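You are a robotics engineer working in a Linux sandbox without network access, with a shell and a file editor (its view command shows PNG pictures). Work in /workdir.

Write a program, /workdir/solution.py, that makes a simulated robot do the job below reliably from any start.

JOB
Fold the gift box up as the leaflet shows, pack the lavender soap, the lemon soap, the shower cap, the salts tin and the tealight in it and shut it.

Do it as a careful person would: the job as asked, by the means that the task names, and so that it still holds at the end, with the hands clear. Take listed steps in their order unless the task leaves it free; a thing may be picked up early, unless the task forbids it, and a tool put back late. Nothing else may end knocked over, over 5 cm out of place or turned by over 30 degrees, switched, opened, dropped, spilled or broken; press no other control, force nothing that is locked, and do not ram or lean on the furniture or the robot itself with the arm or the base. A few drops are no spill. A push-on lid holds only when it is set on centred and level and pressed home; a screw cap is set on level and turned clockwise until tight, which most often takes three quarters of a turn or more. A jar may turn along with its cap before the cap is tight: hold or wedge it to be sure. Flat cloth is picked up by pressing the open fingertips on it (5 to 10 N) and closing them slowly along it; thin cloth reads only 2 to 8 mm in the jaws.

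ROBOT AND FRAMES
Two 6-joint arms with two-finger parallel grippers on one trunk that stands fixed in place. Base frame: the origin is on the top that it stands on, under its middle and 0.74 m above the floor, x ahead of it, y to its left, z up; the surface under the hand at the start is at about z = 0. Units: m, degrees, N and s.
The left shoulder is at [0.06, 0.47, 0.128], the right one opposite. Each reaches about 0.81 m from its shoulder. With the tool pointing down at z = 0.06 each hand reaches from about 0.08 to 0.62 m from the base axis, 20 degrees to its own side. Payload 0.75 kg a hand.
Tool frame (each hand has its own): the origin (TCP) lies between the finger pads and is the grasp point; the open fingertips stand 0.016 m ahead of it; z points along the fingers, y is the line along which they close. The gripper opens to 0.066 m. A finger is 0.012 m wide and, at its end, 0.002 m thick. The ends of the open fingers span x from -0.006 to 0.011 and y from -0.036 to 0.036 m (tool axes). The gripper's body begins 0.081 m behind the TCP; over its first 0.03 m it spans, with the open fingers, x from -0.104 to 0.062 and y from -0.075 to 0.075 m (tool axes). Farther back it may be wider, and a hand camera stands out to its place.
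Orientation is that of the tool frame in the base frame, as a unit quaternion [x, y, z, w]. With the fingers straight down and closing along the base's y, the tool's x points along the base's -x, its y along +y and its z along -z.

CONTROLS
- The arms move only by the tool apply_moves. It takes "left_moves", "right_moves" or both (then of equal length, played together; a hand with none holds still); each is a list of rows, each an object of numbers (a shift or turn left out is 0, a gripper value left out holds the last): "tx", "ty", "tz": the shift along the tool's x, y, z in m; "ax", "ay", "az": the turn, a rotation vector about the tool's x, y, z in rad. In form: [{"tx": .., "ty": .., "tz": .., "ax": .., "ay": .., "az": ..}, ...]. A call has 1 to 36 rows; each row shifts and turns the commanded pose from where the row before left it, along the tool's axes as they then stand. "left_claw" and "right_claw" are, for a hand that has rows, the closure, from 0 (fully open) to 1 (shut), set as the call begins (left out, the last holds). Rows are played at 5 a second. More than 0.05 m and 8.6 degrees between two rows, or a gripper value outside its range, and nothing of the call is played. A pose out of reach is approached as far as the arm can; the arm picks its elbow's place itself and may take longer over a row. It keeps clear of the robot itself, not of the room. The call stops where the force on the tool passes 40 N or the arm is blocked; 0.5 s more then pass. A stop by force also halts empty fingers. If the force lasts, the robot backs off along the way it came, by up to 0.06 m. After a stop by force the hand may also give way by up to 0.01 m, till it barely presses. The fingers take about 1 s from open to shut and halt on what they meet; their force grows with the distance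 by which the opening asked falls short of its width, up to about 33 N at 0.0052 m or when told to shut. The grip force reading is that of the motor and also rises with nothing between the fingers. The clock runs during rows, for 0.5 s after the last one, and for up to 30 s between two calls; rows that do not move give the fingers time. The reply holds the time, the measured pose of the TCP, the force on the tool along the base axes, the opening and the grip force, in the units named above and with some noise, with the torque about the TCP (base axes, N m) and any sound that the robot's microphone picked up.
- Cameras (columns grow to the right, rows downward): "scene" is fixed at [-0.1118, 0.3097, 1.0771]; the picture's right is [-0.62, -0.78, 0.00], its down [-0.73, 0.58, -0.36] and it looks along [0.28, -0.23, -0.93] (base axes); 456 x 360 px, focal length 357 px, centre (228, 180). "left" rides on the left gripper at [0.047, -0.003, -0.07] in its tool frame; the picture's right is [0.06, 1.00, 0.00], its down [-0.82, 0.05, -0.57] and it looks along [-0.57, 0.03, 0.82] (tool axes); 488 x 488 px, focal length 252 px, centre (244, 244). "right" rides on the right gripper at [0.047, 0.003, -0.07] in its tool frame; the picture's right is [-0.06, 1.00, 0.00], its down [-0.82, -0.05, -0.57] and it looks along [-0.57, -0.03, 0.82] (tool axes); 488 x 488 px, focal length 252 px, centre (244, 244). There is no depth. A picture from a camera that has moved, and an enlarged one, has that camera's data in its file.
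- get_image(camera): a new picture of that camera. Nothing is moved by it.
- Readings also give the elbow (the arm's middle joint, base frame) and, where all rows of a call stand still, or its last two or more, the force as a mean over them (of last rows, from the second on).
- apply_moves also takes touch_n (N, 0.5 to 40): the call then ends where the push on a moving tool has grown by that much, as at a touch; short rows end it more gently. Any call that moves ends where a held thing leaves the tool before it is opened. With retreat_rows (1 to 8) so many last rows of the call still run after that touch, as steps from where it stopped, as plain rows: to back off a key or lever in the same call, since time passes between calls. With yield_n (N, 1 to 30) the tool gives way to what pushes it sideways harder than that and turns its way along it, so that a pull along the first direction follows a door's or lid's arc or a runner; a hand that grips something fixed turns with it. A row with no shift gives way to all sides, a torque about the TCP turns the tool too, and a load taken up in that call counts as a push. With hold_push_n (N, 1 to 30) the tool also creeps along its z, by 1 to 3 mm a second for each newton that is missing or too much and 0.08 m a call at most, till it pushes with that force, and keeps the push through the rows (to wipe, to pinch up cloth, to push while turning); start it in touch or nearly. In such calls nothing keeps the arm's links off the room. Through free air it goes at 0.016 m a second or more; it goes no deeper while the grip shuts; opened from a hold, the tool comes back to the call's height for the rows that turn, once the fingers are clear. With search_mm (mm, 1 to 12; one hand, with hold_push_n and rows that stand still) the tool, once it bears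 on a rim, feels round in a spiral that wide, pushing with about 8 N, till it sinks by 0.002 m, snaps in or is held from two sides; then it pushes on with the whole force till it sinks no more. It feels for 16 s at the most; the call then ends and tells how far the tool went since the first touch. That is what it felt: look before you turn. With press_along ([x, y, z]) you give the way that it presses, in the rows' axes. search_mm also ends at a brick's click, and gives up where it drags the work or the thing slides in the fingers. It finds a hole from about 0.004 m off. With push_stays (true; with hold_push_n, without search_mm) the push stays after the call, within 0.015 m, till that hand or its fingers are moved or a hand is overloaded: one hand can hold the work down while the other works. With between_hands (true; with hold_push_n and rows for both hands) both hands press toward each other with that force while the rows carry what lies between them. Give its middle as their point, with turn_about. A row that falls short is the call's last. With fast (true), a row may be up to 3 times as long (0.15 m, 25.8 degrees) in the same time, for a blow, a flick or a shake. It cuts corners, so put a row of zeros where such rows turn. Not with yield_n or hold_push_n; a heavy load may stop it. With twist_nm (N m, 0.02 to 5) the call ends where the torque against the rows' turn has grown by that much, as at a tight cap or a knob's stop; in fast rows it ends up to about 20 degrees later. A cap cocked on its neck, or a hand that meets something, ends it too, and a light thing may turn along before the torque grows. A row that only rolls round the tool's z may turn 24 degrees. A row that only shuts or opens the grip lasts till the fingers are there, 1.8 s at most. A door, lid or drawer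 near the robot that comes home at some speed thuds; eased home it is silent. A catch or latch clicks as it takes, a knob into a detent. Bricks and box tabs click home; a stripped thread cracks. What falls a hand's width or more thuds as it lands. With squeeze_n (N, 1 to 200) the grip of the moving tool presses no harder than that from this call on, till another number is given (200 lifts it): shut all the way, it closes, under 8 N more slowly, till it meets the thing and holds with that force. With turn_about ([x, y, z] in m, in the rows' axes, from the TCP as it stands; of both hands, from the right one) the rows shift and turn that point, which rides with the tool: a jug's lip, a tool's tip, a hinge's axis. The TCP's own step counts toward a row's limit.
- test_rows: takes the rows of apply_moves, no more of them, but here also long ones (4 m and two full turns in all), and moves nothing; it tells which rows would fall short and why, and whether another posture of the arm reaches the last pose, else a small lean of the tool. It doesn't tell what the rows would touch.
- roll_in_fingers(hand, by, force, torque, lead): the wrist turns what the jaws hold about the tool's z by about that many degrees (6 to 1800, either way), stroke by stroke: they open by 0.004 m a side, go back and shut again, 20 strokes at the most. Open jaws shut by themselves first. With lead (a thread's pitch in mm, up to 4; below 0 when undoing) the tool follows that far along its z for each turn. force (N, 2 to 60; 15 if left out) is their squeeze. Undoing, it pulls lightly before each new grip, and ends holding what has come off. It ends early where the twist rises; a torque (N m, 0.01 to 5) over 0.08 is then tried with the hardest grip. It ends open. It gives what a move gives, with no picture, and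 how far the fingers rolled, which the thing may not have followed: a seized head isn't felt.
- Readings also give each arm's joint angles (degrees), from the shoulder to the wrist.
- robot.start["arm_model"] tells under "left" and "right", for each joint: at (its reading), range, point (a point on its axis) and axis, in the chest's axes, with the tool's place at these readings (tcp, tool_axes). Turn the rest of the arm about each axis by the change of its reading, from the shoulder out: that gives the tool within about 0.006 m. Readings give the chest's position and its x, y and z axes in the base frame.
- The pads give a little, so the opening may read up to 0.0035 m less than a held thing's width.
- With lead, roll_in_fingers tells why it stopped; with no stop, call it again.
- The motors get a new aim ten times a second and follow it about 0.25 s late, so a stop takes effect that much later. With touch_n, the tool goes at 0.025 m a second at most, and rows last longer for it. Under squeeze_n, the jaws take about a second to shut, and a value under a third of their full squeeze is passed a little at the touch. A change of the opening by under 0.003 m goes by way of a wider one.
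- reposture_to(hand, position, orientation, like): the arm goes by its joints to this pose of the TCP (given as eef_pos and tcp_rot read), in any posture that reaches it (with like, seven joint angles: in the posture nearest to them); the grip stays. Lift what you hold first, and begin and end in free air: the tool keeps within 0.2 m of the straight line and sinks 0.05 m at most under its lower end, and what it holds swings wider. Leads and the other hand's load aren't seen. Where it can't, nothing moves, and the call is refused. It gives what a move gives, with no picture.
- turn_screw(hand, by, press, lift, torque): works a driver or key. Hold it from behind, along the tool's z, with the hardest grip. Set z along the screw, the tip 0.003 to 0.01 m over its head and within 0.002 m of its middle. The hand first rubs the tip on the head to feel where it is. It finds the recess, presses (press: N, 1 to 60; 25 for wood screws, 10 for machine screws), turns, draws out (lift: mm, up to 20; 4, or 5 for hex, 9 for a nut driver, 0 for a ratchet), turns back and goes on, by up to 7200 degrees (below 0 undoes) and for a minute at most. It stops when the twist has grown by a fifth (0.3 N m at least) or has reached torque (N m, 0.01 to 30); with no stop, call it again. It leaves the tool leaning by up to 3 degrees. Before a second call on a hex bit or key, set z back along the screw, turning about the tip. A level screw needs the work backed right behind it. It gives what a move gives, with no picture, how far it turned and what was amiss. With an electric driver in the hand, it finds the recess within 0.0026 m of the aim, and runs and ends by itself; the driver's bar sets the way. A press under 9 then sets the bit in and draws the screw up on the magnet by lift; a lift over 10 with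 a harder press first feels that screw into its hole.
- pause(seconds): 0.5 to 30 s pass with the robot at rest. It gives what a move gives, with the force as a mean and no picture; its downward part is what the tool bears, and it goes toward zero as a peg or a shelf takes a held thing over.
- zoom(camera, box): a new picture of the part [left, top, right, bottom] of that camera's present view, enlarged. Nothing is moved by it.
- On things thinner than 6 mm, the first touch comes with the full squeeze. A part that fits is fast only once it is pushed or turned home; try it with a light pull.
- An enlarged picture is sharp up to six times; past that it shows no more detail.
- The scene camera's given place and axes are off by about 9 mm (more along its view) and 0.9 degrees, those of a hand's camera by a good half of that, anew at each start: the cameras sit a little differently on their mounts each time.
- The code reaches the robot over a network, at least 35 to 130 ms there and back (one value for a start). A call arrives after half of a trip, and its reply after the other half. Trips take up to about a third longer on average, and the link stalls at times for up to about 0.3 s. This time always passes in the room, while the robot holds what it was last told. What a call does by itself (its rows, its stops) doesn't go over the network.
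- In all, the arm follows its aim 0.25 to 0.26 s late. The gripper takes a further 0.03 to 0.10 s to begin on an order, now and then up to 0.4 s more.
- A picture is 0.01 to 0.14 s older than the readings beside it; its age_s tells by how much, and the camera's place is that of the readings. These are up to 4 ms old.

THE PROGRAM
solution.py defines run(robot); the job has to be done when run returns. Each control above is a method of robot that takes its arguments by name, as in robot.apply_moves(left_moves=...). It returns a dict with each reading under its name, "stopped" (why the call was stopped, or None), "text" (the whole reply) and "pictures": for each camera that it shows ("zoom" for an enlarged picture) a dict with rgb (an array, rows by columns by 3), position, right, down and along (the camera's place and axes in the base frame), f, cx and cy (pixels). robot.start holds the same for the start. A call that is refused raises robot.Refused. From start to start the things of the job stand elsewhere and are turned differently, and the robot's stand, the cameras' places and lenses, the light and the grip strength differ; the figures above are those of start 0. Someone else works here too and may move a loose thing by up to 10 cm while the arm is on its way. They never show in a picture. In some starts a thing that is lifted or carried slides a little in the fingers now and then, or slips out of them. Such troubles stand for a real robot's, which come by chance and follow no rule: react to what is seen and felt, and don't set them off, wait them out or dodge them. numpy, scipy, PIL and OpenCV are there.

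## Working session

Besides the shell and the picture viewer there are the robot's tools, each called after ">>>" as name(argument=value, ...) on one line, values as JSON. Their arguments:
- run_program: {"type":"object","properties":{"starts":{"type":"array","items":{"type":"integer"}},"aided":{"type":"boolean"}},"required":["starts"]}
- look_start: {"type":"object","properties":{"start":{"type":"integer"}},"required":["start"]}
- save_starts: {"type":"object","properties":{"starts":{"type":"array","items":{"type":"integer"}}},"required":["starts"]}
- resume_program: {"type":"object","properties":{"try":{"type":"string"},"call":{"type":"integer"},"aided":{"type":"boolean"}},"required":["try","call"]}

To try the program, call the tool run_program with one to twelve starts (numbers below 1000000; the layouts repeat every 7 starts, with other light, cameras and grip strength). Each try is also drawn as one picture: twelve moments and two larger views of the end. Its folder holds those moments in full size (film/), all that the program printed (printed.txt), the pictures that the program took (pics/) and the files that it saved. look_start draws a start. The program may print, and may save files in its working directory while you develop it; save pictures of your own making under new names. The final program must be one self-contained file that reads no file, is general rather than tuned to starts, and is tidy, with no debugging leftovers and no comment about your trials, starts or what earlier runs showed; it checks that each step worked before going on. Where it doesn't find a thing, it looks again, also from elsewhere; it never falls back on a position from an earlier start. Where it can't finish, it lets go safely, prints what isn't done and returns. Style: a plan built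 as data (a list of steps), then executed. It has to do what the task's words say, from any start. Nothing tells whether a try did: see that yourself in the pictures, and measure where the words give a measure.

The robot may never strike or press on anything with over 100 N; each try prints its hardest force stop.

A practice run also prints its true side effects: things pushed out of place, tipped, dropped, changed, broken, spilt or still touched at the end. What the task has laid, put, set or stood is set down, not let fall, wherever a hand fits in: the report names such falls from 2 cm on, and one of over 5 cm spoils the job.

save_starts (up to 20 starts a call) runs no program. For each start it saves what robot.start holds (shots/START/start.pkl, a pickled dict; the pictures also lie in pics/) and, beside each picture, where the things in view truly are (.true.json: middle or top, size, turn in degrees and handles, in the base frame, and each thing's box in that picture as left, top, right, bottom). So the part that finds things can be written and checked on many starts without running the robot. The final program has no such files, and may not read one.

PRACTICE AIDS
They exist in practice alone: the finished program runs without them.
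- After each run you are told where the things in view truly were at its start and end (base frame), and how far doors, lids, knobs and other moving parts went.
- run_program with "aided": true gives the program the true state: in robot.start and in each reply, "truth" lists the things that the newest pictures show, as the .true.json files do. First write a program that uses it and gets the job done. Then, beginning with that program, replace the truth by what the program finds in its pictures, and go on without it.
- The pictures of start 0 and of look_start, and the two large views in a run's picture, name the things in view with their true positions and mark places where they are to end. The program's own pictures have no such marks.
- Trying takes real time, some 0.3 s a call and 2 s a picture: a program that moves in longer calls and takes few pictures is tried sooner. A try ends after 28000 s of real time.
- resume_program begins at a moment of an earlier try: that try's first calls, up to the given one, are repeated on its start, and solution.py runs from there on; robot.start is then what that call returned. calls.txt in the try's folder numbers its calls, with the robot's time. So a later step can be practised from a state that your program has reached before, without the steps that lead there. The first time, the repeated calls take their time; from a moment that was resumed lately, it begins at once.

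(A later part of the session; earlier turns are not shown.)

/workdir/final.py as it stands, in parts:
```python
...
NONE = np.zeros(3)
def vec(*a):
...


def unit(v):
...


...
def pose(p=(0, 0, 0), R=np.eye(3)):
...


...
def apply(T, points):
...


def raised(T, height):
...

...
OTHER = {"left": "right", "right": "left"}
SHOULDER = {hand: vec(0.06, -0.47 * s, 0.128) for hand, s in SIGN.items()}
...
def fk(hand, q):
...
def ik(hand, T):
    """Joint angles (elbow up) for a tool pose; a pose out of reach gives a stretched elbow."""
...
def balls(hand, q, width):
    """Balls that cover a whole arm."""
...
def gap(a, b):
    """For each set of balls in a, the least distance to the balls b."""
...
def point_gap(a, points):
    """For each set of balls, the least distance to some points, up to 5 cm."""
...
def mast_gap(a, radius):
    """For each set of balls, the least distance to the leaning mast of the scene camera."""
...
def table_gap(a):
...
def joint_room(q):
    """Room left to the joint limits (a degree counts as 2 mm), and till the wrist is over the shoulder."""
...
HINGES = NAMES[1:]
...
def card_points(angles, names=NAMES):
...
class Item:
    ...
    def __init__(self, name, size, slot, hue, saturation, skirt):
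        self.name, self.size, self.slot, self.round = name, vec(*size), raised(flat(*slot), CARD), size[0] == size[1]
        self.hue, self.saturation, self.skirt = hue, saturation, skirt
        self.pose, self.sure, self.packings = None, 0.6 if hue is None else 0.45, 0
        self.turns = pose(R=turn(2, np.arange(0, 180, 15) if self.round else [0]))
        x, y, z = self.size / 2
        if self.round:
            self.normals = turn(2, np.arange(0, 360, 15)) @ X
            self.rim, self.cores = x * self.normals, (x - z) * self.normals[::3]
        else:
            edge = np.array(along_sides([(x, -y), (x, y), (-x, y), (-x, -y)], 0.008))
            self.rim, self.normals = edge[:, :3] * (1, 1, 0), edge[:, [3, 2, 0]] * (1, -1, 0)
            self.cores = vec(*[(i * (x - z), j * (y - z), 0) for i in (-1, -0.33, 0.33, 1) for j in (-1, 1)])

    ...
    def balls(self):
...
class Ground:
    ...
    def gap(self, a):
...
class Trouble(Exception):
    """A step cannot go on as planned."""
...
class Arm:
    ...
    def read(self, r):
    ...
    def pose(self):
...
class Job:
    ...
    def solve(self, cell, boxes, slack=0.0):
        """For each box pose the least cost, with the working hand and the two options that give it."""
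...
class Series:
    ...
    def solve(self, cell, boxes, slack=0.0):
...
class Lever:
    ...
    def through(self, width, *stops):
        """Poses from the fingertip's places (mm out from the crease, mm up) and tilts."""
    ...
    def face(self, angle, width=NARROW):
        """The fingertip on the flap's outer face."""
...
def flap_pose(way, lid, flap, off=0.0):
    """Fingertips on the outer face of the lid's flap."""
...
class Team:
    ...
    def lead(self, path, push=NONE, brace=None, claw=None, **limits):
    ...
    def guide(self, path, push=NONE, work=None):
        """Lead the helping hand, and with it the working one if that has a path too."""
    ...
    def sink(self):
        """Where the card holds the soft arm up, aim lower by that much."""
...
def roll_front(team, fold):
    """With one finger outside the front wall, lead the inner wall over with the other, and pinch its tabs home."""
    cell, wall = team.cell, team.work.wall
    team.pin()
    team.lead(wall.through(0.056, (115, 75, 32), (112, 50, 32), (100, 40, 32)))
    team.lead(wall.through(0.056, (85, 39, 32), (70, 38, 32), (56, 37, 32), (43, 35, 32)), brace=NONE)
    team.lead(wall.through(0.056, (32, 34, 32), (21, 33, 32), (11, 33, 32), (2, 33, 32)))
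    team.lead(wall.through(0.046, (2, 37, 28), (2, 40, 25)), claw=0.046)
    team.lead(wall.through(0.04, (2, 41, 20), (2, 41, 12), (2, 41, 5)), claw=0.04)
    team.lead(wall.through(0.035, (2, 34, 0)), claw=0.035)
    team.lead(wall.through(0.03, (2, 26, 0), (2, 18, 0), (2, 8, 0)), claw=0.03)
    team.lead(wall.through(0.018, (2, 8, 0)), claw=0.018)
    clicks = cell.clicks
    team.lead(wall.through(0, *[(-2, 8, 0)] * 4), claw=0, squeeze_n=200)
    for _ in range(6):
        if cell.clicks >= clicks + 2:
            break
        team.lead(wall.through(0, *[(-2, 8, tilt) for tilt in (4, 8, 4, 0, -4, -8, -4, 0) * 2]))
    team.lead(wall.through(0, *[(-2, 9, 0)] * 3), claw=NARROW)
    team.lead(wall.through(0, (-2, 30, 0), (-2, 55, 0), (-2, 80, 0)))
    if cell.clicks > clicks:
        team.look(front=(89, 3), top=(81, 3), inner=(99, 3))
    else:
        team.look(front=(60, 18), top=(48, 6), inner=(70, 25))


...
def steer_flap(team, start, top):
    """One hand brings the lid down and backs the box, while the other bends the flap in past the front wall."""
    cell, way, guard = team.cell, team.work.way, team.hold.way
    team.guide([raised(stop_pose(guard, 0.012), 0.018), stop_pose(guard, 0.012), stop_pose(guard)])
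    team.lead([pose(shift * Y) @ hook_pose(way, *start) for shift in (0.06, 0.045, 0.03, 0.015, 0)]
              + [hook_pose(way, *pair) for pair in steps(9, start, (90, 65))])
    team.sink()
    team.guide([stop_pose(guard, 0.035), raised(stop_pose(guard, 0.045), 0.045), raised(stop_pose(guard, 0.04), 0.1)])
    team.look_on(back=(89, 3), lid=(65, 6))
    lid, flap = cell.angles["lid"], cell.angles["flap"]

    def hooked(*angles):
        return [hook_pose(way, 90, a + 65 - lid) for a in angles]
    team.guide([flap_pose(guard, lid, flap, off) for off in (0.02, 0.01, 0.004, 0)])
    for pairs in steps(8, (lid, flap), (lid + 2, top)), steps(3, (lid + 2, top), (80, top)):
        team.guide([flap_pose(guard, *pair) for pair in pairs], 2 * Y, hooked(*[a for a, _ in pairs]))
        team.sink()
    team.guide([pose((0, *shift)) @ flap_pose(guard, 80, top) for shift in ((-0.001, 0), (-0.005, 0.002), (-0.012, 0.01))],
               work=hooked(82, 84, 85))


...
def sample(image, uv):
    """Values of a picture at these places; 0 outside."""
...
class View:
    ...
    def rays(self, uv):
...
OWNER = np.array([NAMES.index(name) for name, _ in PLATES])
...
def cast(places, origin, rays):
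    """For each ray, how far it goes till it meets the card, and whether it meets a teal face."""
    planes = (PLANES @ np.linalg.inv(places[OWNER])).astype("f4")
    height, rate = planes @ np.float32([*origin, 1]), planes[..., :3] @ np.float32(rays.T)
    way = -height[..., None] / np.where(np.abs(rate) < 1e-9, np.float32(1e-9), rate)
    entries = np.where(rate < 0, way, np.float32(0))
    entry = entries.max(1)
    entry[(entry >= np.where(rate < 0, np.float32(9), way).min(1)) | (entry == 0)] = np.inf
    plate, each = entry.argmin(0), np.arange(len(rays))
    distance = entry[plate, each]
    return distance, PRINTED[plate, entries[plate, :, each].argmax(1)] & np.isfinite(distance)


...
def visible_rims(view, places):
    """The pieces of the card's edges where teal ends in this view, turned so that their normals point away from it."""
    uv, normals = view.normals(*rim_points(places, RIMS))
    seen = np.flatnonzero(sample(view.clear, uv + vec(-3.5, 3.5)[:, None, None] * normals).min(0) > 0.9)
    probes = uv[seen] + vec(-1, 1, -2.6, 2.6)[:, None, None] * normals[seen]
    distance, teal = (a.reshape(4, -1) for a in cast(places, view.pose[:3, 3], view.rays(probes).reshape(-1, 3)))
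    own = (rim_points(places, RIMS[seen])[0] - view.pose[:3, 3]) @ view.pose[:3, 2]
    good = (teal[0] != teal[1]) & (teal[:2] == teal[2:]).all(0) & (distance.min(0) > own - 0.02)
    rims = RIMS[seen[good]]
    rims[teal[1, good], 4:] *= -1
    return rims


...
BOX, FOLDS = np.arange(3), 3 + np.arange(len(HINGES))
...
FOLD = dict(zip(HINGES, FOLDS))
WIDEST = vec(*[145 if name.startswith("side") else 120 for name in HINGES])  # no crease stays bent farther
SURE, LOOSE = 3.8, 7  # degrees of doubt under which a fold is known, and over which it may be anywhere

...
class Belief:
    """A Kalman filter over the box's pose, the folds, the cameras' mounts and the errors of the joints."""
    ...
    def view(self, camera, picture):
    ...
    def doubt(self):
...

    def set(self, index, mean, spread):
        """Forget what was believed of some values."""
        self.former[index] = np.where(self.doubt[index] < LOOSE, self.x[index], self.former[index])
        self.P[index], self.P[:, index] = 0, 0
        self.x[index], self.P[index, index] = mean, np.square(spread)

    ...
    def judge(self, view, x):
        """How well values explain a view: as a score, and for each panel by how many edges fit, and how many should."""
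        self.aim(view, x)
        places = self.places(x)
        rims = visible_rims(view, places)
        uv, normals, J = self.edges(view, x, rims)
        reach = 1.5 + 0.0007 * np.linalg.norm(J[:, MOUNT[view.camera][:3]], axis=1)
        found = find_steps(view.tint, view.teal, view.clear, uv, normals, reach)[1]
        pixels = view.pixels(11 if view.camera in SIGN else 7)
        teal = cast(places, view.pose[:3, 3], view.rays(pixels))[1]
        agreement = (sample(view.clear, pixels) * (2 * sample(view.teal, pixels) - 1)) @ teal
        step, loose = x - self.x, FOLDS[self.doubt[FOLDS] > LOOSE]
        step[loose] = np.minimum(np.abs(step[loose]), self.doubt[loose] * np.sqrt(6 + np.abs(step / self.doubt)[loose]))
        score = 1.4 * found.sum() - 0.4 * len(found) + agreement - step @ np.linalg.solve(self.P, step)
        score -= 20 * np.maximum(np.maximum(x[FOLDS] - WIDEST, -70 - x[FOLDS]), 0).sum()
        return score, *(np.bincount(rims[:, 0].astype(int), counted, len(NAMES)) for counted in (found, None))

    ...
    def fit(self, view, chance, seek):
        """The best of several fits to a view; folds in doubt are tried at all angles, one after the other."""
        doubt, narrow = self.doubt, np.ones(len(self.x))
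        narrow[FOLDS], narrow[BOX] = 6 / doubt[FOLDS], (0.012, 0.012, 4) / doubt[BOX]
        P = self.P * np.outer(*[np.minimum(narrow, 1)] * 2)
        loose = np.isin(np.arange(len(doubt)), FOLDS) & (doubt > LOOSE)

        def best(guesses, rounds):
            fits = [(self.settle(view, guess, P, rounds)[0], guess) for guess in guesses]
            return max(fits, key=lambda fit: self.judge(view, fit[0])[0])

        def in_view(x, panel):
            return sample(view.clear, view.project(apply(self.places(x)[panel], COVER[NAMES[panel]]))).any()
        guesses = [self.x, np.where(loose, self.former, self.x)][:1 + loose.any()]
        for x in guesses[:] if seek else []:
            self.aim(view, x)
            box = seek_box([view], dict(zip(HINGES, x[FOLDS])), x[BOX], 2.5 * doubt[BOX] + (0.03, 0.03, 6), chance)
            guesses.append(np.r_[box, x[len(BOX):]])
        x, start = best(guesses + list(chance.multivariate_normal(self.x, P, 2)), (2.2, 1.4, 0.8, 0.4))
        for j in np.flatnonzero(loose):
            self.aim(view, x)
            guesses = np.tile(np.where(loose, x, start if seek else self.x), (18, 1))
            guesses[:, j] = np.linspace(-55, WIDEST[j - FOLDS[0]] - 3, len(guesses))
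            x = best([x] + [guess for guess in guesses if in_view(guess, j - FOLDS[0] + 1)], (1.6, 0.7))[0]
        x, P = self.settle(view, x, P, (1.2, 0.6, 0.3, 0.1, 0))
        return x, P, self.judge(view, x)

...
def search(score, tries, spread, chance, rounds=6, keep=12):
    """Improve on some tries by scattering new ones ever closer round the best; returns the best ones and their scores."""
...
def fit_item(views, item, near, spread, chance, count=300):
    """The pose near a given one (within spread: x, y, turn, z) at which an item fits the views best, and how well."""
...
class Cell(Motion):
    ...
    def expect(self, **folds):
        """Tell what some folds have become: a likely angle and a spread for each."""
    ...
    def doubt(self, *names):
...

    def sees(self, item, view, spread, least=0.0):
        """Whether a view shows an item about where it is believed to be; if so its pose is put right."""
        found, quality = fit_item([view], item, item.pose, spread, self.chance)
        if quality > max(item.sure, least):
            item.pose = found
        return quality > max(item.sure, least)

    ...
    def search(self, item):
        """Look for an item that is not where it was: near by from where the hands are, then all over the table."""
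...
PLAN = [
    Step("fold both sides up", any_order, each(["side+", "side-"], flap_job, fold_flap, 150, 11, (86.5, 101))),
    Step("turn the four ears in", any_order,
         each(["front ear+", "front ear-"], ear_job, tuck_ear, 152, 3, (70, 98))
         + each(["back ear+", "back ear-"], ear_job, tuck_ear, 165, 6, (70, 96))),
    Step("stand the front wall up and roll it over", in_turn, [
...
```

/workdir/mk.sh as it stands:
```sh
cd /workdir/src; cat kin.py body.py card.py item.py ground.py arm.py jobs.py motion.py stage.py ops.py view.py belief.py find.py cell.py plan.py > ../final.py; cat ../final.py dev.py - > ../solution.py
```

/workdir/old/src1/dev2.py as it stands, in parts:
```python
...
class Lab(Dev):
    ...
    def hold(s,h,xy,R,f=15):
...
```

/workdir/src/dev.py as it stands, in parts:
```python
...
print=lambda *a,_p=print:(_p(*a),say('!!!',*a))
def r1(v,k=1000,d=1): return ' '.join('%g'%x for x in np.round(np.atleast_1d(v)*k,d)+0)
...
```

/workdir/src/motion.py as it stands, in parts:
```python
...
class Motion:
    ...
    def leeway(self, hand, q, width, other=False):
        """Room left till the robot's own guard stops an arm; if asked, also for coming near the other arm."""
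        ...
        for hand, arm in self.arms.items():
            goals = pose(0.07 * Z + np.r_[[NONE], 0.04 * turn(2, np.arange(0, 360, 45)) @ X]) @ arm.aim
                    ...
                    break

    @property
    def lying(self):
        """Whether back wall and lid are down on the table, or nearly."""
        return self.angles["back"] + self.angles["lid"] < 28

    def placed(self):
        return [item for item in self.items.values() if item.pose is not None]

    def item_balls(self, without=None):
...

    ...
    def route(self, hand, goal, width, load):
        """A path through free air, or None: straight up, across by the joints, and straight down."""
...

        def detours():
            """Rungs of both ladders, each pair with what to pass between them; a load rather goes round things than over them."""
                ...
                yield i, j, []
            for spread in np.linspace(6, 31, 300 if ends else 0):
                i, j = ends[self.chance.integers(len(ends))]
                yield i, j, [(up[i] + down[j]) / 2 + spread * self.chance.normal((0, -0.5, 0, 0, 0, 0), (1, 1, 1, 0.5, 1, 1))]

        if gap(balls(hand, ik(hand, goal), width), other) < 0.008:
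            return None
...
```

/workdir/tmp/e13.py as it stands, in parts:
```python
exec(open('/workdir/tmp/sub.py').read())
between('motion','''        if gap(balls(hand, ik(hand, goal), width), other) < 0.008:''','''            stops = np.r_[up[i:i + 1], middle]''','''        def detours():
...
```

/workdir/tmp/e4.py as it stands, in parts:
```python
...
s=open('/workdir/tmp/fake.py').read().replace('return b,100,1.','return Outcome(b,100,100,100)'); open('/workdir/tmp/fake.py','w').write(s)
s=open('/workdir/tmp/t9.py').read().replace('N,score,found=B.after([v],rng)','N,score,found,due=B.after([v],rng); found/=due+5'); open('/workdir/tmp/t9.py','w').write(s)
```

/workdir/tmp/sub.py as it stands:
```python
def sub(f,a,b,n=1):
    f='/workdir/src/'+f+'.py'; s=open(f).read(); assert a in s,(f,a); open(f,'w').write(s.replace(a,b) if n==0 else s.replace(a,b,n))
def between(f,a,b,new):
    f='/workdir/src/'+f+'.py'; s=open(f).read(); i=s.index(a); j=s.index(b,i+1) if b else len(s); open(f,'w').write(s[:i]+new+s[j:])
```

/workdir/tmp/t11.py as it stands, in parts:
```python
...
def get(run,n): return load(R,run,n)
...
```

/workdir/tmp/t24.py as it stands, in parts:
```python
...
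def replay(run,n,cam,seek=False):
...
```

```bash
cd /workdir && python3 - <<'E'
import glob,re
for d in sorted(glob.glob('runs/08[6-9]_*')):
    try: L=open(d+'/log.txt').read().split('\n')
    except: continue
    for k,l in enumerate(L):
        m=re.match(r'PART front roll_front .* (left|right) box (-?\d+) (-?\d+)',l)
        if m:
            h=m[1][0]; seg=L[k+1:k+26]; w=[re.search(r'err (\S+) (\S+) (\S+) F (\S+) (\S+) (\S+)',x) for x in seg if re.match(r'  \d+ %s '%h,x)]; o=[re.search(r'at \S+ \S+ (\S+) err (\S+) (\S+) (\S+) F (\S+) (\S+) (\S+)',x) for x in seg if re.match(r'  \d+ [^%s] '%h,x)]
            b=[re.search(r'box (-?\d+) (-?\d+)',x) for x in seg if x.startswith(' * ')]
            print(d[5:8],d[14:],h,'moved',(int(b[0][1])-int(m[2]),int(b[0][2])-int(m[3])) if b else '','errz',[x[3] for x in w[3:7]],'Fz',[x[6] for x in w[3:7]],'Fy',[x[5] for x in w[1:3]],'pin',[(x[4],x[7]) for x in o[2:4]])
E
```

```text
086 18 r moved (0, -1) errz ['0.6', '2.1', '6', '0.5'] Fz ['-2', '1', '6', '4'] Fy ['-1', '-9'] pin [('-2.2', '11'), ('-2.3', '13')]
086 19 l moved (1, 1) errz ['0.9', '2.5', '4.2', '2.2'] Fz ['0', '2', '5', '5'] Fy ['-1', '-2'] pin [('-3.3', '18'), ('-1', '-1')]
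086 20 r moved (0, -1) errz ['-0.6', '2.8', '6.7', '5.3'] Fz ['-1', '1', '3', '4'] Fy ['-1', '-3'] pin [('-2.5', '10'), ('0.3', '-2')]
086 21 l moved (0, 0) errz ['-0.6', '3', '7.5', '6.6'] Fz ['-1', '-1', '5', '10'] Fy ['-1', '-12'] pin [('-2.4', '18'), ('-4.1', '0')]
086 22 r moved (0, -1) errz ['2.3', '3.2', '3.4', '1.8'] Fz ['2', '3', '4', '4'] Fy ['-2', '-3'] pin [('-1.8', '19'), ('1', '0')]
086 23 l moved (-1, 3) errz ['2.9', '3', '7', '1.8'] Fz ['0', '3', '4', '1'] Fy ['-3', '-2'] pin [('-4.2', '8'), ('-2.1', '-2')]
086 24 r moved (0, 0) errz ['2.7', '2', '4.8', '2.9'] Fz ['0', '2', '4', '0'] Fy ['-1', '-2'] pin [('-2.5', '14'), ('0.1', '-1')]
086 26 l moved (-1, 2) errz ['2.5', '4.1', '4.9', '4.3'] Fz ['1', '2', '1', '3'] Fy ['-2', '-3'] pin [('-3.1', '14'), ('-3.6', '-1')]
087 20 r moved (-1, 0) errz ['1.8', '3.8', '6.7', '5.9'] Fz ['-1', '1', '4', '8'] Fy ['-2', '-4'] pin [('-2.2', '7'), ('-2.4', '11')]
087 25 r moved (0, 0) errz ['0.7', '1.5', '5.3', '1.9'] Fz ['-1', '1', '4', '2'] Fy ['-2', '-13'] pin [('-0.9', '11'), ('-0.8', '13')]
087 26 l moved (-1, 0) errz ['1.9', '4.8', '8.3', '5.6'] Fz ['-2', '0', '7', '3'] Fy ['-2', '-5'] pin [('-2.9', '6'), ('-3', '3')]
087 27 r moved (0, -2) errz ['2', '3.1', '5.3', '3.3'] Fz ['1', '3', '5', '2'] Fy ['-2', '0'] pin [('-2.4', '10'), ('-2.4', '8')]
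087 28 l moved (0, 1) errz ['2.6', '3.8', '5.8', '2.2'] Fz ['0', '1', '7', '3'] Fy ['-2', '-2'] pin [('-2.1', '8'), ('-2.1', '6')]
087 29 r moved (-2, -2) errz ['1.1', '2.7', '4.4', '1.5'] Fz ['1', '2', '2', '-1'] Fy ['-1', '-4'] pin [('-1.2', '9'), ('-1.2', '14')]
087 30 l moved (0, 0) errz ['2.4', '2.9', '4.7', '3.8'] Fz ['0', '0', '5', '9'] Fy ['-2', '-7'] pin [('-2.8', '10'), ('-3', '15')]
087 31 r moved (1, -2) errz ['1.4', '4.9', '7', '6.8'] Fz ['0', '1', '3', '5'] Fy ['-4', '-6'] pin [('-1.1', '12'), ('-1.1', '12')]
087 32 r moved (0, -1) errz ['0.6', '2.1', '6.5', '4.3'] Fz ['0', '0', '10', '7'] Fy ['-3', '-11'] pin [('-1', '16'), ('-1', '16')]
089 19 l moved (1, 1) errz ['0.7', '3.9', '5.7', '4.4'] Fz ['-2', '1', '6', '3'] Fy ['0', '-4'] pin [('-2.9', '7'), ('-3', '10')]
089 26 l moved (0, 0) errz ['2.6', '6.2', '8.6', '7.7'] Fz ['0', '1', '4', '5'] Fy ['-2', '-2'] pin [('-3.2', '10'), ('-3.2', '9')]
089 33 l moved (-2, 0) errz ['3.2', '4.5', '7.5', '6.4'] Fz ['0', '4', '6', '7'] Fy ['-3', '-1'] pin [('-4.2', '5'), ('-4.2', '4')]
089 34 r moved (-1, 0) errz ['1.8', '4.2', '7.8', '7.2'] Fz ['-2', '3', '4', '8'] Fy ['-3', '-6'] pin [('-2.3', '9'), ('-2.4', '10')]
089 35 l moved (1, -1) errz ['0.7', '1.8', '5.6', '5.7'] Fz ['1', '1', '2', '1'] Fy ['-1', '-8'] pin [('-1.3', '10'), ('-1.4', '11')]
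089 35 l moved (0, 1) errz ['1.1', '3.4', '5.1', '6.1'] Fz ['-2', '1', '-1', '7'] Fy ['-2', '-4'] pin [('-1.4', '10'), ('-1.4', '11')]
089 36 r moved (0, 52) errz ['2.9', '8.9', '19', '45.1'] Fz ['2', '8', '20', '5'] Fy ['-1', '-3'] pin [('-4.3', '5'), ('-4.2', '9')]
089 36 r moved (1, -1) errz ['0.9', '4.4', '8.8', '7.8'] Fz ['0', '0', '6', '5'] Fy ['-2', '-6'] pin [('-4.2', '6'), ('-4.1', '11')]
089 37 l moved (-1, 0) errz ['3.2', '3.4', '7.7', '6.7'] Fz ['0', '2', '3', '-1'] Fy ['-2', '-3'] pin [('-2.6', '7'), ('-2.8', '13')]
089 38 r moved (1, 0) errz ['1.2', '3.2', '5.7', '4.6'] Fz ['0', '1', '6', '-1'] Fy ['-1', '-5'] pin [('-2.1', '12'), ('-2', '17')]
089 39 r moved (0, -2) errz ['2.7', '3.4', '5.5', '4.1'] Fz ['1', '2', '7', '5'] Fy ['-2', '-3'] pin [('-2.6', '13'), ('-2.8', '13')]
089 40 l moved (-2, 0) errz ['2', '3.6', '7.9', '0.6'] Fz ['-1', '1', '6', '2'] Fy ['-1', '-5'] pin [('-2.1', '14'), ('-2.1', '14')]
089 41 r moved (0, 0) errz ['0.6', '1.6', '3.6', '1.5'] Fz ['1', '2', '6', '2'] Fy ['-3', '-2'] pin [('-1.6', '8'), ('-1.7', '12')]
089 42 l moved (-1, 2) errz ['1.3', '2.9', '6.3', '0.9'] Fz ['-1', '1', '4', '3'] Fy ['-2', '-9'] pin [('-1.9', '8'), ('-1.8', '9')]
```

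```bash
cd /workdir && grep -n "no free way" -B7 -A7 runs/089_start26/log.txt | cut -c1-140 | head -44;  grep -n "no free way" -B3 -A5 runs/089_start19/log.txt | cut -c1-140 | head -40; sed -n '1,110p' src/jobs.py
```

```text
416- * 378 right x1 0.89 box 132 118 149 e(4 -2 -0.8) 1s
417-RESULT flap 67.6~0.7 65.2 OK
418- * 379 scene x1 0.94 box 132 118 149 e(4 -2 -1.4) 0s
419-  380 l t849 at -34 161 39 err -2.4 1.1 -0.4 F 0 0 -2 w0.0 s-6    
420-  381 l t855 at 39 -393 244 err 0.5 -4.6 -18.1 F 0 0 0 w0.0 s-6    
421-  382 r t859 at -119 279 39 err 2.4 0.7 1 F 0 -1 1 w65.4     
422-  383 r t866 at -451 418 259 err 0 4.1 -3.5 F 1 0 -1 w65.4     
423:!!! fold the lid's wings and flap up: no free way for the left hand
424- * 384 scene x1 0.97 box 131 119 149 e(3 -1 -1.1) 0s
425-  385 r t873 at -120 279 37 err 0.7 1 -0.5 F -1 3 0 w65.4     
426-  386 r t880 at -452 420 261 err -1.5 3.8 -1.2 F -2 -2 2 w65.4     
427:!!! fold the lid's wings and flap up: no free way for the left hand
428- * 387 scene x1 0.97 box 131 119 149 e(3 -1 -1.1) 1s
429-GRASP tealight right to 350 -390
430-  388 r t894 at -261 320 65 err 1.4 0.6 -0.5 F 0 -1 1 w65.4     
431- * sees True 1.00 tea(1 3 0 0)
432-  390 r t897 at -262 321 34 err 0.8 1.5 -1.5 F 0 0 0 w65.4     
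433-  391 r t899 at -262 319 5 err 0.5 -0.2 0.5 F 0 -1 0 w65.4 s1    
434-  392 r t901 at -263 321 5 err 0.2 1.8 -0.1 F 0 -1 0 w37.2 s1    
365-  323 r t736 at -21 55 37 err 0.6 0.1 -2.6 F 2 -2 -2 w0.0 s-1    
366-  324 r t741 at -121 278 37 err -0.2 -0.2 -0.8 F 0 1 0 w65.7     
367-  325 r t748 at -467 451 262 err 0.2 -0.7 0.2 F 0 0 1 w65.7     
368:!!! fold the lid's wings and flap up: no free way for the left hand
369-  326 l t753 at -25 -89 150 err -1 0.3 0 F 0 0 -2 w26.3     
370- * 327 scene x1 0.98 box 105 150 152 e(1 -1 -0.3) 0s
371-  328 r t758 at -121 278 37 err 0.2 0.2 -0.5 F 0 0 0 w65.7     
372-  329 r t764 at -467 451 263 err 0.4 -1.6 1 F 0 -1 0 w65.7     
373:!!! fold the lid's wings and flap up: no free way for the left hand
374- * 330 scene x1 0.98 box 105 150 152 e(1 -1 -0.3) 0s
375-GRASP tealight right to 350 -390
376-  331 r t778 at -272 328 65 err 1.2 -1.3 0.2 F 0 1 -1 w65.7     
377- * sees True 1.00 tea(1 -2 0 0)
378-  333 r t780 at -274 329 35 err -0.1 -0.2 0.3 F 0 1 -1 w65.7     


# ---------------------------------------------------------------- what each step asks of the hands
class Option:
    """One way for a hand to do its part: key poses in the box frame, and the line that it works on."""

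    def __init__(self, keys, cost=0.0, line=np.nan, **details):
        self.keys, self.cost, self.line = np.array(keys), cost, line
        self.__dict__.update(details)


class Part:
    """All options of one hand in a job, and the jaws' opening at each key pose."""

    def __init__(self, options, widths, hover=0.035, scrape=NONE):
        if not options:
            raise Trouble("there is no room for the fingers")
        self.options, self.widths, self.scrape = options, np.r_[widths[0], widths], scrape
        keys = np.array([o.keys for o in options])
        self.keys = np.concatenate([raised(keys[:, :1], hover), keys], 1)
        self.balls = hand_balls(self.keys, self.widths)
        self.cost, self.line = np.array([(o.cost, o.line) for o in options]).T

    def only(self, good):
        return Part([o for o, keep in zip(self.options, good) if keep], self.widths[1:])

    def costs(self, cell, hand, boxes, slack=0.0):
        """For each box pose and option: what it costs this hand, infinite where it cannot."""
        costs = np.full((len(boxes), len(self.options)), np.inf)
        wrists = apply(boxes, self.keys[:, 1, :3, 3] - 0.2 * self.keys[:, 1, :3, 2])
        near = np.argwhere(np.linalg.norm(wrists - SHOULDER[hand], axis=-1) < 0.605)
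        for chunk in np.array_split(near, len(near) * len(self.widths) // 2000 + 1):
            q = ik(hand, boxes[chunk[:, 0], None] @ self.keys[chunk[:, 1]])
            good = (joint_room(q).min(-1) > -0.01) & (np.abs(np.diff(q, axis=1)).max((1, 2), initial=0) < 120)
            a = balls(hand, q[good], self.widths)
            room = np.min([cell.leeway(hand, q[good], self.widths), cell.ground.gap(a) - 0.004,
                           table_gap(a[..., FINGERS:, :]) - 0.005], (0, 2))
            room = np.minimum(room, lookup(cell.ground.table, a[:, 1, [0, FINGERS // 2]]).min(-1))
            cramped = np.maximum(0.26 - np.linalg.norm(a[:, 1, 0, :2] - SHOULDER[hand][:2], axis=1), 0)
            jam = np.maximum(digging(hand, q[good, 1], boxes[chunk[good, 0], :3, :3] @ self.scrape) - 0.75, 0)
            stretched = np.maximum(50 - q[good, 1, 2], 0)
            cost = 100 * np.maximum(0.015 - room, 0) + 20 * cramped + stretched / 20 + 6 * jam
            costs[tuple(chunk[good].T)] = np.where(room > -slack, cost, np.inf)
        return costs + self.cost

    def arm(self, cell, hand, box, option, keys=slice(None)):
        """Balls that cover the arm at the key poses of an option, as the robot's guard sees it."""
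        return cell.arms[hand].felt(ik(hand, box @ self.keys[option, keys]), self.widths[keys]).reshape(-1, 4)


class Job:
    """A working hand and a helping hand at the card, which passes through the given shapes.

    Each phase names the key poses of the one hand and of the other that are taken at the same time."""

    def __init__(self, work, hold, shapes, phases=((slice(None), slice(2)),)):
        points = np.concatenate([card_points(angles) for angles in shapes])
        self.card, self.phases = thinned(points), phases
        hold = hold.only(point_gap(hold.balls[:, :2], points[points[:, 2] > 0.008]).min(1) > 0.005)
        off = np.nan_to_num(np.abs(work.line[:, None] - hold.line))
        pair = np.full(off.shape, np.inf)
        for k, a in enumerate(work.balls):
            near = np.flatnonzero(off[k] < 0.031)
            apart = np.min([gap(hold.balls[near, h][:, -1], a[w].reshape(-1, 4)) for w, h in phases], 0)
            pair[k, near] = np.where(apart > 0.014, 60 * np.maximum(0.03 - apart, 0) + 20 * off[k, near], np.inf)
        useful = np.isfinite(pair).any(0)
        self.work, self.hold, self.pair = work, hold.only(useful), pair[:, useful]

    def solve(self, cell, boxes, slack=0.0):
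        """For each box pose the least cost, with the working hand and the two options that give it."""
        best, choice = np.full(len(boxes), np.inf), [None] * len(boxes)
        card = cell.ground.card_cost(boxes, self.card, slack)
        variety = 0.6 * min(cell.setbacks, 3) * np.random.default_rng(cell.setbacks).random((len(self.pair), 1))
        for hand in SIGN:
            where = np.flatnonzero(np.isfinite(card))
            work = self.work.costs(cell, hand, boxes[where], slack)
            where, work = where[np.isfinite(work).any(1)], work[np.isfinite(work).any(1)]
            for k, works, holds in zip(where, work, self.hold.costs(cell, OTHER[hand], boxes[where], slack)):
                table = works[:, None] + holds + self.pair + card[k] + variety - variety.mean()
                for _ in range(3):
                    w, h = np.unravel_index(table.argmin(), table.shape)
                    if table[w, h] >= best[k]:
                        break
                    if all(gap(self.work.arm(cell, hand, boxes[k], w, a), self.hold.arm(cell, OTHER[hand], boxes[k], h, b))
                           > 0.01 + cell.caution for a, b in self.phases):
                        best[k], choice[k] = table[w, h], (hand, w, h)
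                    table[w, h] = np.inf
        return best, choice

    def prepare(self, cell, choice):
        hand, w, h = choice
        busy = [with_radii(apply(cell.box, self.card), 0.008),
                self.work.arm(cell, hand, cell.box, w), self.hold.arm(cell, OTHER[hand], cell.box, h)]
        clear_way(cell, np.concatenate(busy), cell.box)
        team = Team(cell, hand, self.work.options[w], self.hold.options[h])
        team.engage(self.work.widths[0])
        return team


class Series:
    """Jobs that follow one another while the box lies still; the first is the one to be done now."""

    def __init__(self, first, *later):
        self.first, self.later, self.prepare = first, later, first.prepare

    def solve(self, cell, boxes, slack=0.0):
        costs, choice = self.first.solve(cell, boxes, slack)
        for job in self.later:
            good = np.isfinite(costs)
            costs[good] += np.minimum(0.6 * job.solve(cell, boxes[good], slack)[0], 7)
```

```bash
cd /workdir && cat > tmp/q9.py <<'E'
exec(open('/workdir/tmp/q6.py').read().split("if __name__=='__main__':\n  out")[0])
out=lambda *a:sys.stdout.write(' '.join(map(str,a))+'\n')
for run,n,sb in (('089_start26',383,1),('089_start19',326,1)):
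    c=get(run,n); c.setbacks=sb; c.caution=0; step=PLAN[3]; jobs=step.order(c,step.parts)
    solved={p:j.solve(c,c.box[None],0.001) for p,j in jobs.items()}; part=min(solved,key=lambda p:solved[p][0][0]); (cost,),(ch,)=solved[part]; out(part.name,cost,ch)
    if ch is None: continue
    hand,w,h=ch; J=jobs[part]; goal=c.box@raised(J.hold.options[h].keys[0],0.035); H=OTHER[hand]
    card=apply(c.box,card_points(c.angles))
    for nm,T in (('goal',goal),('from',c.arms[H].aim)):
      q=ik(H,np.array([raised(T,z) for z in np.arange(0,0.3,0.02)])); a=balls(H,q,0)
      out(nm,np.round(q[0]),'\n lee',r1(c.leeway(H,q,0,True),d=0),'\n mast',r1(mast_gap(a,0.036),d=0),'\n ground',r1(c.ground.gap(a)-0.004,d=0),'\n card',r1(point_gap(a,card)-0.01,d=0),'\n joint',r1(joint_room(q),d=0))
    out(c.route(H,goal,0,None) is None)
E
OMP_NUM_THREADS=1 python3 tmp/q9.py
```

```text
wing- 1.5628738455785216 ('right', np.int64(15), np.int64(323))
goal [113.  50.  51. -35.  77. -91.] 
 lee 21 16 11 5 0 -6 -11 -18 -29 -39 -49 -59 -54 -49 -58 
 mast 12 8 3 -2 -7 -12 -17 -24 -35 -45 -55 -66 -63 -55 -65 
 ground 36 36 36 36 36 36 36 41 41 46 46 51 56 56 61 
 card 18 30 40 40 40 40 40 40 40 40 40 40 40 40 40 
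 joint 36 38 39 40 37 26 9 -17 -17 -17 -17 -17 -17 -17 -17
from [ -0. -25. 105.  -0.  95.  -0.] 
 lee 54 47 39 32 24 16 8 -1 -11 -23 -38 -63 -64 -66 -67 
 mast 389 390 390 390 390 391 391 392 393 394 395 398 398 397 397 
 ground 113 126 126 126 126 126 126 126 126 126 126 129 133 137 145 
 card 40 40 40 40 40 40 40 40 40 40 40 40 40 40 40 
 joint 56 49 41 34 26 18 9 0 -9 -21 -36 -61 -63 -64 -65
True
wing- 1.4440293051296762 ('right', np.int64(15), np.int64(142))
goal [113.  48.  54. -35.  77. -87.] 
 lee 19 13 7 1 -5 -11 -16 -22 -31 -41 -50 -55 -49 -51 -60 
 mast 9 3 -3 -9 -14 -20 -25 -30 -39 -49 -60 -70 -59 -59 -69 
 ground 41 41 41 41 41 41 41 41 46 46 51 51 56 61 61 
 card 30 40 40 40 40 40 40 40 40 40 40 40 40 40 40 
 joint 40 42 43 44 44 37 24 4 -17 -17 -17 -17 -17 -17 -17
from [ 67. -15. 118.  -0.  77.  38.] 
 lee 90 82 74 67 59 51 44 36 28 20 12 3 -7 -17 -31 
 mast 195 200 204 209 214 219 224 229 234 239 244 249 255 260 265 
 ground 175 187 199 211 222 233 245 251 251 251 251 251 251 251 251 
 card 40 40 40 40 40 40 40 40 40 40 40 40 40 40 40 
 joint 92 84 77 69 61 54 46 38 30 22 14 5 -4 -15 -28
True
```

```bash
cd /workdir && cat > tmp/e14.py <<'E'
exec(open('/workdir/tmp/sub.py').read())
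sub('motion','''                yield i, j, [(up[i] + down[j]) / 2 + spread * self.chance.normal((0, -0.5, 0, 0, 0, 0), (1, 1, 1, 0.5, 1, 1))]
''','''                yield i, j, [(up[i] + down[j]) / 2 + spread * self.chance.normal((0, -0.5, 0, 0, 0, 0), (1, 1, 1, 0.5, 1, 1))]
                yield i, j, [ik(hand, pose(0.003 * spread * self.chance.normal((0, 0, 0.7))) @ fk(hand, q)) for q in (up[i], down[j])]
''')
sub('motion','np.linspace(6, 31, 300 if ends else 0)','np.linspace(6, 31, 250 if ends else 0)')
sub('ops','''    team.lead(wall.through(0.056, (85, 39, 32), (70, 38, 32), (56, 37, 32), (43, 35, 32)), brace=NONE)
''','''    team.lead(wall.through(0.056, (85, 39, 32), (70, 38, 32), (56, 37, 32), (43, 35, 32)), brace=3 * wall.out)
''')
sub('ops','''    team.lead(wall.through(0.03, (2, 26, 0)''','''    if (cell.arms[team.hand].pose - cell.arms[team.hand].aim)[2, 3] > 0.015:
        raise Trouble("the inner wall does not go down")
    team.lead(wall.through(0.03, (2, 26, 0)''')
sub('view','''    """For each ray, how far it goes till it meets the card, and whether it meets a teal face."""''','''    """For each ray, how far it goes till it meets the card, whether it meets a teal face, and which panel."""''')
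sub('view','''.argmax(1)] & np.isfinite(distance)
''','''.argmax(1)] & np.isfinite(distance), OWNER[plate]
''')
sub('view','''    distance, teal = (a.reshape''','''    distance, teal, _ = (a.reshape''')
sub('belief','''        teal = cast(places, view.pose[:3, 3], view.rays(pixels))[1]
        agreement = (sample(view.clear, pixels) * (2 * sample(view.teal, pixels) - 1)) @ teal
''','''        _, teal, panel = cast(places, view.pose[:3, 3], view.rays(pixels))
        covered = (panel == 0) * self.locked.any()  # once the walls stand, items may lie on the floor
        agreement = (sample(view.clear, pixels) * np.maximum(2 * sample(view.teal, pixels) - 1, covered - 1)) @ teal
''')
E
python3 tmp/e14.py; grep -n "cast(" src/*.py | cut -c1-80; sh mk.sh </dev/null; export OMP_NUM_THREADS=1; python3 tmp/q9.py | grep "True\|False"; python3 tmp/t24.py 089_start41:494:right 089_start41:503:right 089_start34:492:right 089_start36:608:right; grep -A40 "tuck_lid" runs/089_start33/log.txt | grep -B3 "RESULT" | cut -c1-150
```

```text
src/belief.py:167:        _, teal, panel = cast(places, view.pose[:3, 3], view.r
src/view.py:127:def cast(places, origin, rays):
src/view.py:150:    distance, teal, _ = (a.reshape(4, -1) for a in cast(places, 
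True
True
 * 496 right x2 0.78 box 188 -56 -0 e(0 2 1.0) back=91~4(90.5) lid=88~4(9.7) flap=68~6(65.4) 7s
 * 504 right x1 0.88 box 187 -54 1 e(-1 -2 0.8) 1s
 * 493 right x1 0.85 box 191 -56 -0 e(5 5 1.8) back=85~10(90.5) lid=20~10(8.3) 1s
 * 609 right x1 0.89 box 192 -20 1 e(0 -1 -0.3) lid=61~2(61.3) 0s
  607 l t1350 at 35 -132 149 err 0.3 -0.3 -0.1 F -3 1 2 w66.3     
 * 608 left x1 0.94 box 214 25 150 e(4 -2 -0.1) back ear-=97~3(89.5) 0s
  609 l t1352 at 36 -131 150 err 0.7 0.2 -0.2 F 0 -1 -1 w0.0     
RESULT lid 92.4~2.6 94.4 back=88(87.7) back=88(87.7) OK
```

```bash
cd /workdir && cat > tmp/q10.py <<'E'
exec(open('/workdir/tmp/t24.py').read().split("if __name__=='__main__':\n    for")[0])
_t=Belief.take
def take(s,view,ch,seek):
    o=_t(s,view,ch,seek); sys.stdout.write('   %s seek=%s score %.0f found %d due %d back %.0f~%.0f lid %.0f~%.0f box %s\n'%(view.camera,seek,*o,s.x[FOLD['back']],s.doubt[FOLD['back']],s.x[FOLD['lid']],s.doubt[FOLD['lid']],s.x[BOX])); return o
Belief.take=take
for a in sys.argv[1:]:
    run,n,cam=a.split(':'); replay(run,int(n),cam)
E
OMP_NUM_THREADS=1 python3 tmp/q10.py 089_start41:494:right;  S=600 C=2 python3 tmp/pics.py 089_start41 495 496; cat tmp/t10.py | head -30
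```

```text
   right seek=False score 457 found 16 due 35 back 85~10 lid 20~10 box [ 0.1899 -0.0487  1.2429]
   scene seek=False score 193 found 191 due 248 back 94~8 lid 87~8 box [ 0.188  -0.0556  0.1806]
   right seek=False score 313 found 43 due 46 back 91~4 lid 88~4 box [ 0.188  -0.0556 -0.0151]
 * 496 right x2 0.78 box 188 -56 -0 e(0 2 1.0) back=91~4(90.5) lid=88~4(9.7) flap=68~6(65.4) 7s
# overlay of the true folds on recorded pictures: args run:call ...
import os; os.environ['OPENBLAS_NUM_THREADS']='1'
import pickle,sys,glob,time,re
sys.path.insert(0,'/workdir/tmp')
exec(compile(open('/workdir/solution.py').read(),'/workdir/solution.py','exec')); import builtins; print=builtins.print
ims=[]; rng=np.random.default_rng(1)
for a in sys.argv[1:]:
    run,n=a.split(':'); n=int(n); D='/workdir/runs/'+run; T={}
    for c in sorted(int(re.findall(r'pic(\d+)',f)[0]) for f in glob.glob(D+'/pic*.pkl')):
        if c<=n: cam,pic,fresh=pickle.load(open(f'{D}/pic{c}.pkl','rb')); T.update(hinge_truth(fresh))
    m=n-1
    while not os.path.exists(f'{D}/st{m}.pkl'): m-=1
    d=pickle.load(open(f'{D}/st{m}.pkl','rb')); B=Belief.__new__(Belief); B.__dict__.update(d['belief']); B.former=B.x.copy(); arms={}
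    for h,v in d['arms'].items(): o=Arm.__new__(Arm); o.__dict__.update(v); arms[h]=o
    truth=vec(*[T.get(h,0) for h in HINGES]); B.set(FOLDS,truth,.5); B.blur(BOX,(.003,.003,1))
    v=B.view(cam,pic); v.hide(np.concatenate([MAST]+[x.balls for h,x in arms.items() if h!=cam]))
    if cam in SIGN: v.hide_fingers(B.tool(v,B.x),arms[cam].width)
    x,P,(score,found,due)=B.fit(v,rng,False); B.aim(v,x)
    print(a,cam,'%.0f'%score,{k:(int(f),int(u),round(T.get(k,0))) for k,f,u in zip(NAMES,found,due) if u})
    im=np.ascontiguousarray(pic['rgb'][...,::-1]); im=np.uint8(im*(0.6+0.4*v.clear[...,None]))
    uv,nn,J=B.edges(v,x,visible_rims(v,B.places(x))); f=find_steps(v.tint,v.teal,v.clear,uv,nn,np.full(len(uv),3.5))[1]
    for u,o in zip(uv,f): cv2.circle(im,tuple(np.int32((u-.5)*16)),28,(0,255,255) if o else (0,0,255),-1,cv2.LINE_AA,4)
    cv2.putText(im,a[4:],(4,14),0,.5,(255,0,255),1); ims.append(cv2.resize(im,(400,400),interpolation=cv2.INTER_AREA))
while len(ims)%3 and len(ims)>3: ims.append(0*ims[0])
cv2.imwrite('/workdir/tmp/a.png',np.vstack([np.hstack(ims[k:k+3]) for k in range(0,len(ims),3)]))
```

```bash
cd /workdir && cat >> tmp/q9.py <<'E'
    arm=c.arms[H]; other=c.arms[OTHER[H]].balls; items=c.item_balls()
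    def terms(q):
        a=balls(H,q,0); return np.array([c.leeway(H,q,0,True),mast_gap(a,0.036),gap(a,other)-0.012,c.ground.gap(a)-0.004,gap(a,items)-0.005,point_gap(a,card)-0.01,table_gap(a)-0.005])
    for d in ((0.03,0,0.03),(0.06,0,0.04),(0.1,0,0.06),(0,0.03,0.03),(0,0.06,0.04),(0.05,0.05,0.05),(0.1,0.1,0.1),(0.15,0.15,0.15)):
        out(d,r1(terms(ik(H,pose(d)@goal)[None])[:,0],d=0))
    q=ik(H,np.array([raised(goal,z) for z in np.arange(0,0.1,0.02)])); out(np.round(terms(q)*1000))
E
OMP_NUM_THREADS=1 python3 tmp/q9.py | grep -v "^ [a-z]" | head -20
```

```text
wing- 1.5628738455785216 ('right', np.int64(15), np.int64(323))
goal [113.  50.  51. -35.  77. -91.] 
from [ -0. -25. 105.  -0.  95.  -0.] 
True
(0.03, 0, 0.03) -12 -21 295 66 262 40 66
(0.06, 0, 0.04) -40 -49 284 96 243 40 76
(0.1, 0, 0.06) -55 -62 272 136 224 40 96
(0, 0.03, 0.03) 6 -2 331 36 303 40 66
(0, 0.06, 0.04) 6 0 359 36 325 40 76
(0.05, 0.05, 0.05) -39 -49 334 86 287 40 86
(0.1, 0.1, 0.1) -50 -58 367 136 298 40 136
(0.15, 0.15, 0.15) 18 8 412 186 329 40 147
[[ 21.  16.  11.   5.  -0.]
 [ 12.   8.   3.  -2.  -7.]
 [306. 303. 302. 301. 299.]
 [ 36.  36.  36.  36.  36.]
 [280. 284. 288. 294. 300.]
 [ 18.  30.  40.  40.  40.]
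 [ 36.  56.  76.  96. 112.]]
wing- 1.4440293051296762 ('right', np.int64(15), np.int64(142))
```

```bash
cd /workdir && cat > tmp/e15.py <<'E'
exec(open('/workdir/tmp/sub.py').read())
sub('motion','''                yield i, j, [ik(hand, pose(0.003 * spread * self.chance.normal((0, 0, 0.7))) @ fk(hand, q)) for q in (up[i], down[j])]
''','''                yield i, j, [drawn_in(q, 0.007 * spread * self.chance.random()) for q in (up[i], down[j])]
''')
sub('motion','''        def detours():''','''        def drawn_in(q, by):
            T = fk(hand, q)
            inward = unit((SHOULDER[hand] - T[:3, 3]) * (1, 1, 0))
            return ik(hand, pose(by * (inward + self.chance.normal((0, 0, 0.3), 0.3))) @ T)

        def detours():''')
sub('belief','''WIDEST = vec(*[145 if name.startswith("side") else 120 for name in HINGES])  # no crease stays bent farther
''','')
sub('belief','''    def set(self, index, mean, spread):''','''    @property
    def widest(self):
        """No crease stays bent farther than this, and the lid does not shut by itself."""
        return vec(*[{"side": 145, "lid": max(72, self.x[FOLD["lid"]] + 12)}.get(name[:4], 120) for name in HINGES])

    def set(self, index, mean, spread):''')
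sub('belief','x[FOLDS] - WIDEST','x[FOLDS] - self.widest')
sub('belief','WIDEST[j - FOLDS[0]]','self.widest[j - FOLDS[0]]')
sub('ops','''        team.sink()
    team.guide([pose((0, *shift)) @ flap_pose(guard, 80, top)''','''        team.sink()
    cell.expect(lid=(80, 10))
    team.guide([pose((0, *shift)) @ flap_pose(guard, 80, top)''')
sub('item','''0.6 if hue is None else 0.45''','''0.55 if hue is None else 0.45''')
sub('cell','''        found, quality = fit_item([view], item, item.pose, spread, self.chance)
        if quality > max(item.sure, least):
            item.pose = found
        return quality > max(item.sure, least)''','''        found, quality = fit_item([view], item, item.pose, spread, self.chance)
        if quality > least:
            item.pose = found
        return quality > least''')
sub('cell','def sees(self, item, view, spread, least=0.0):','def sees(self, item, view, spread, least=0.45):')
E
python3 tmp/e15.py; grep -n WIDEST src/*.py; sh mk.sh </dev/null; export OMP_NUM_THREADS=1; python3 tmp/q9.py | grep "True\|False"; python3 tmp/q10.py 089_start41:494:right 089_start33:607:left
```

```text
True
True
   right seek=False score 457 found 16 due 35 back 85~10 lid 20~10 box [ 0.1899 -0.0487  1.2429]
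   scene seek=False score 169 found 128 due 130 back 89~8 lid 11~8 box [ 0.19   -0.0593  0.3003]
   right seek=False score 491 found 32 due 32 back 89~8 lid 11~8 box [ 0.1899 -0.0593 -0.0095]
 * 496 right x2 0.96 box 190 -59 -0 e(2 -1 1.0) back=89~8(90.5) lid=11~8(9.7) 4s
   left seek=False score 432 found 101 due 102 back 88~3 lid 92~3 box [  0.214    0.0245 149.9124]
 * 608 left x1 0.94 box 214 25 150 e(4 -2 -0.1) back ear-=97~3(89.5) 1s
```

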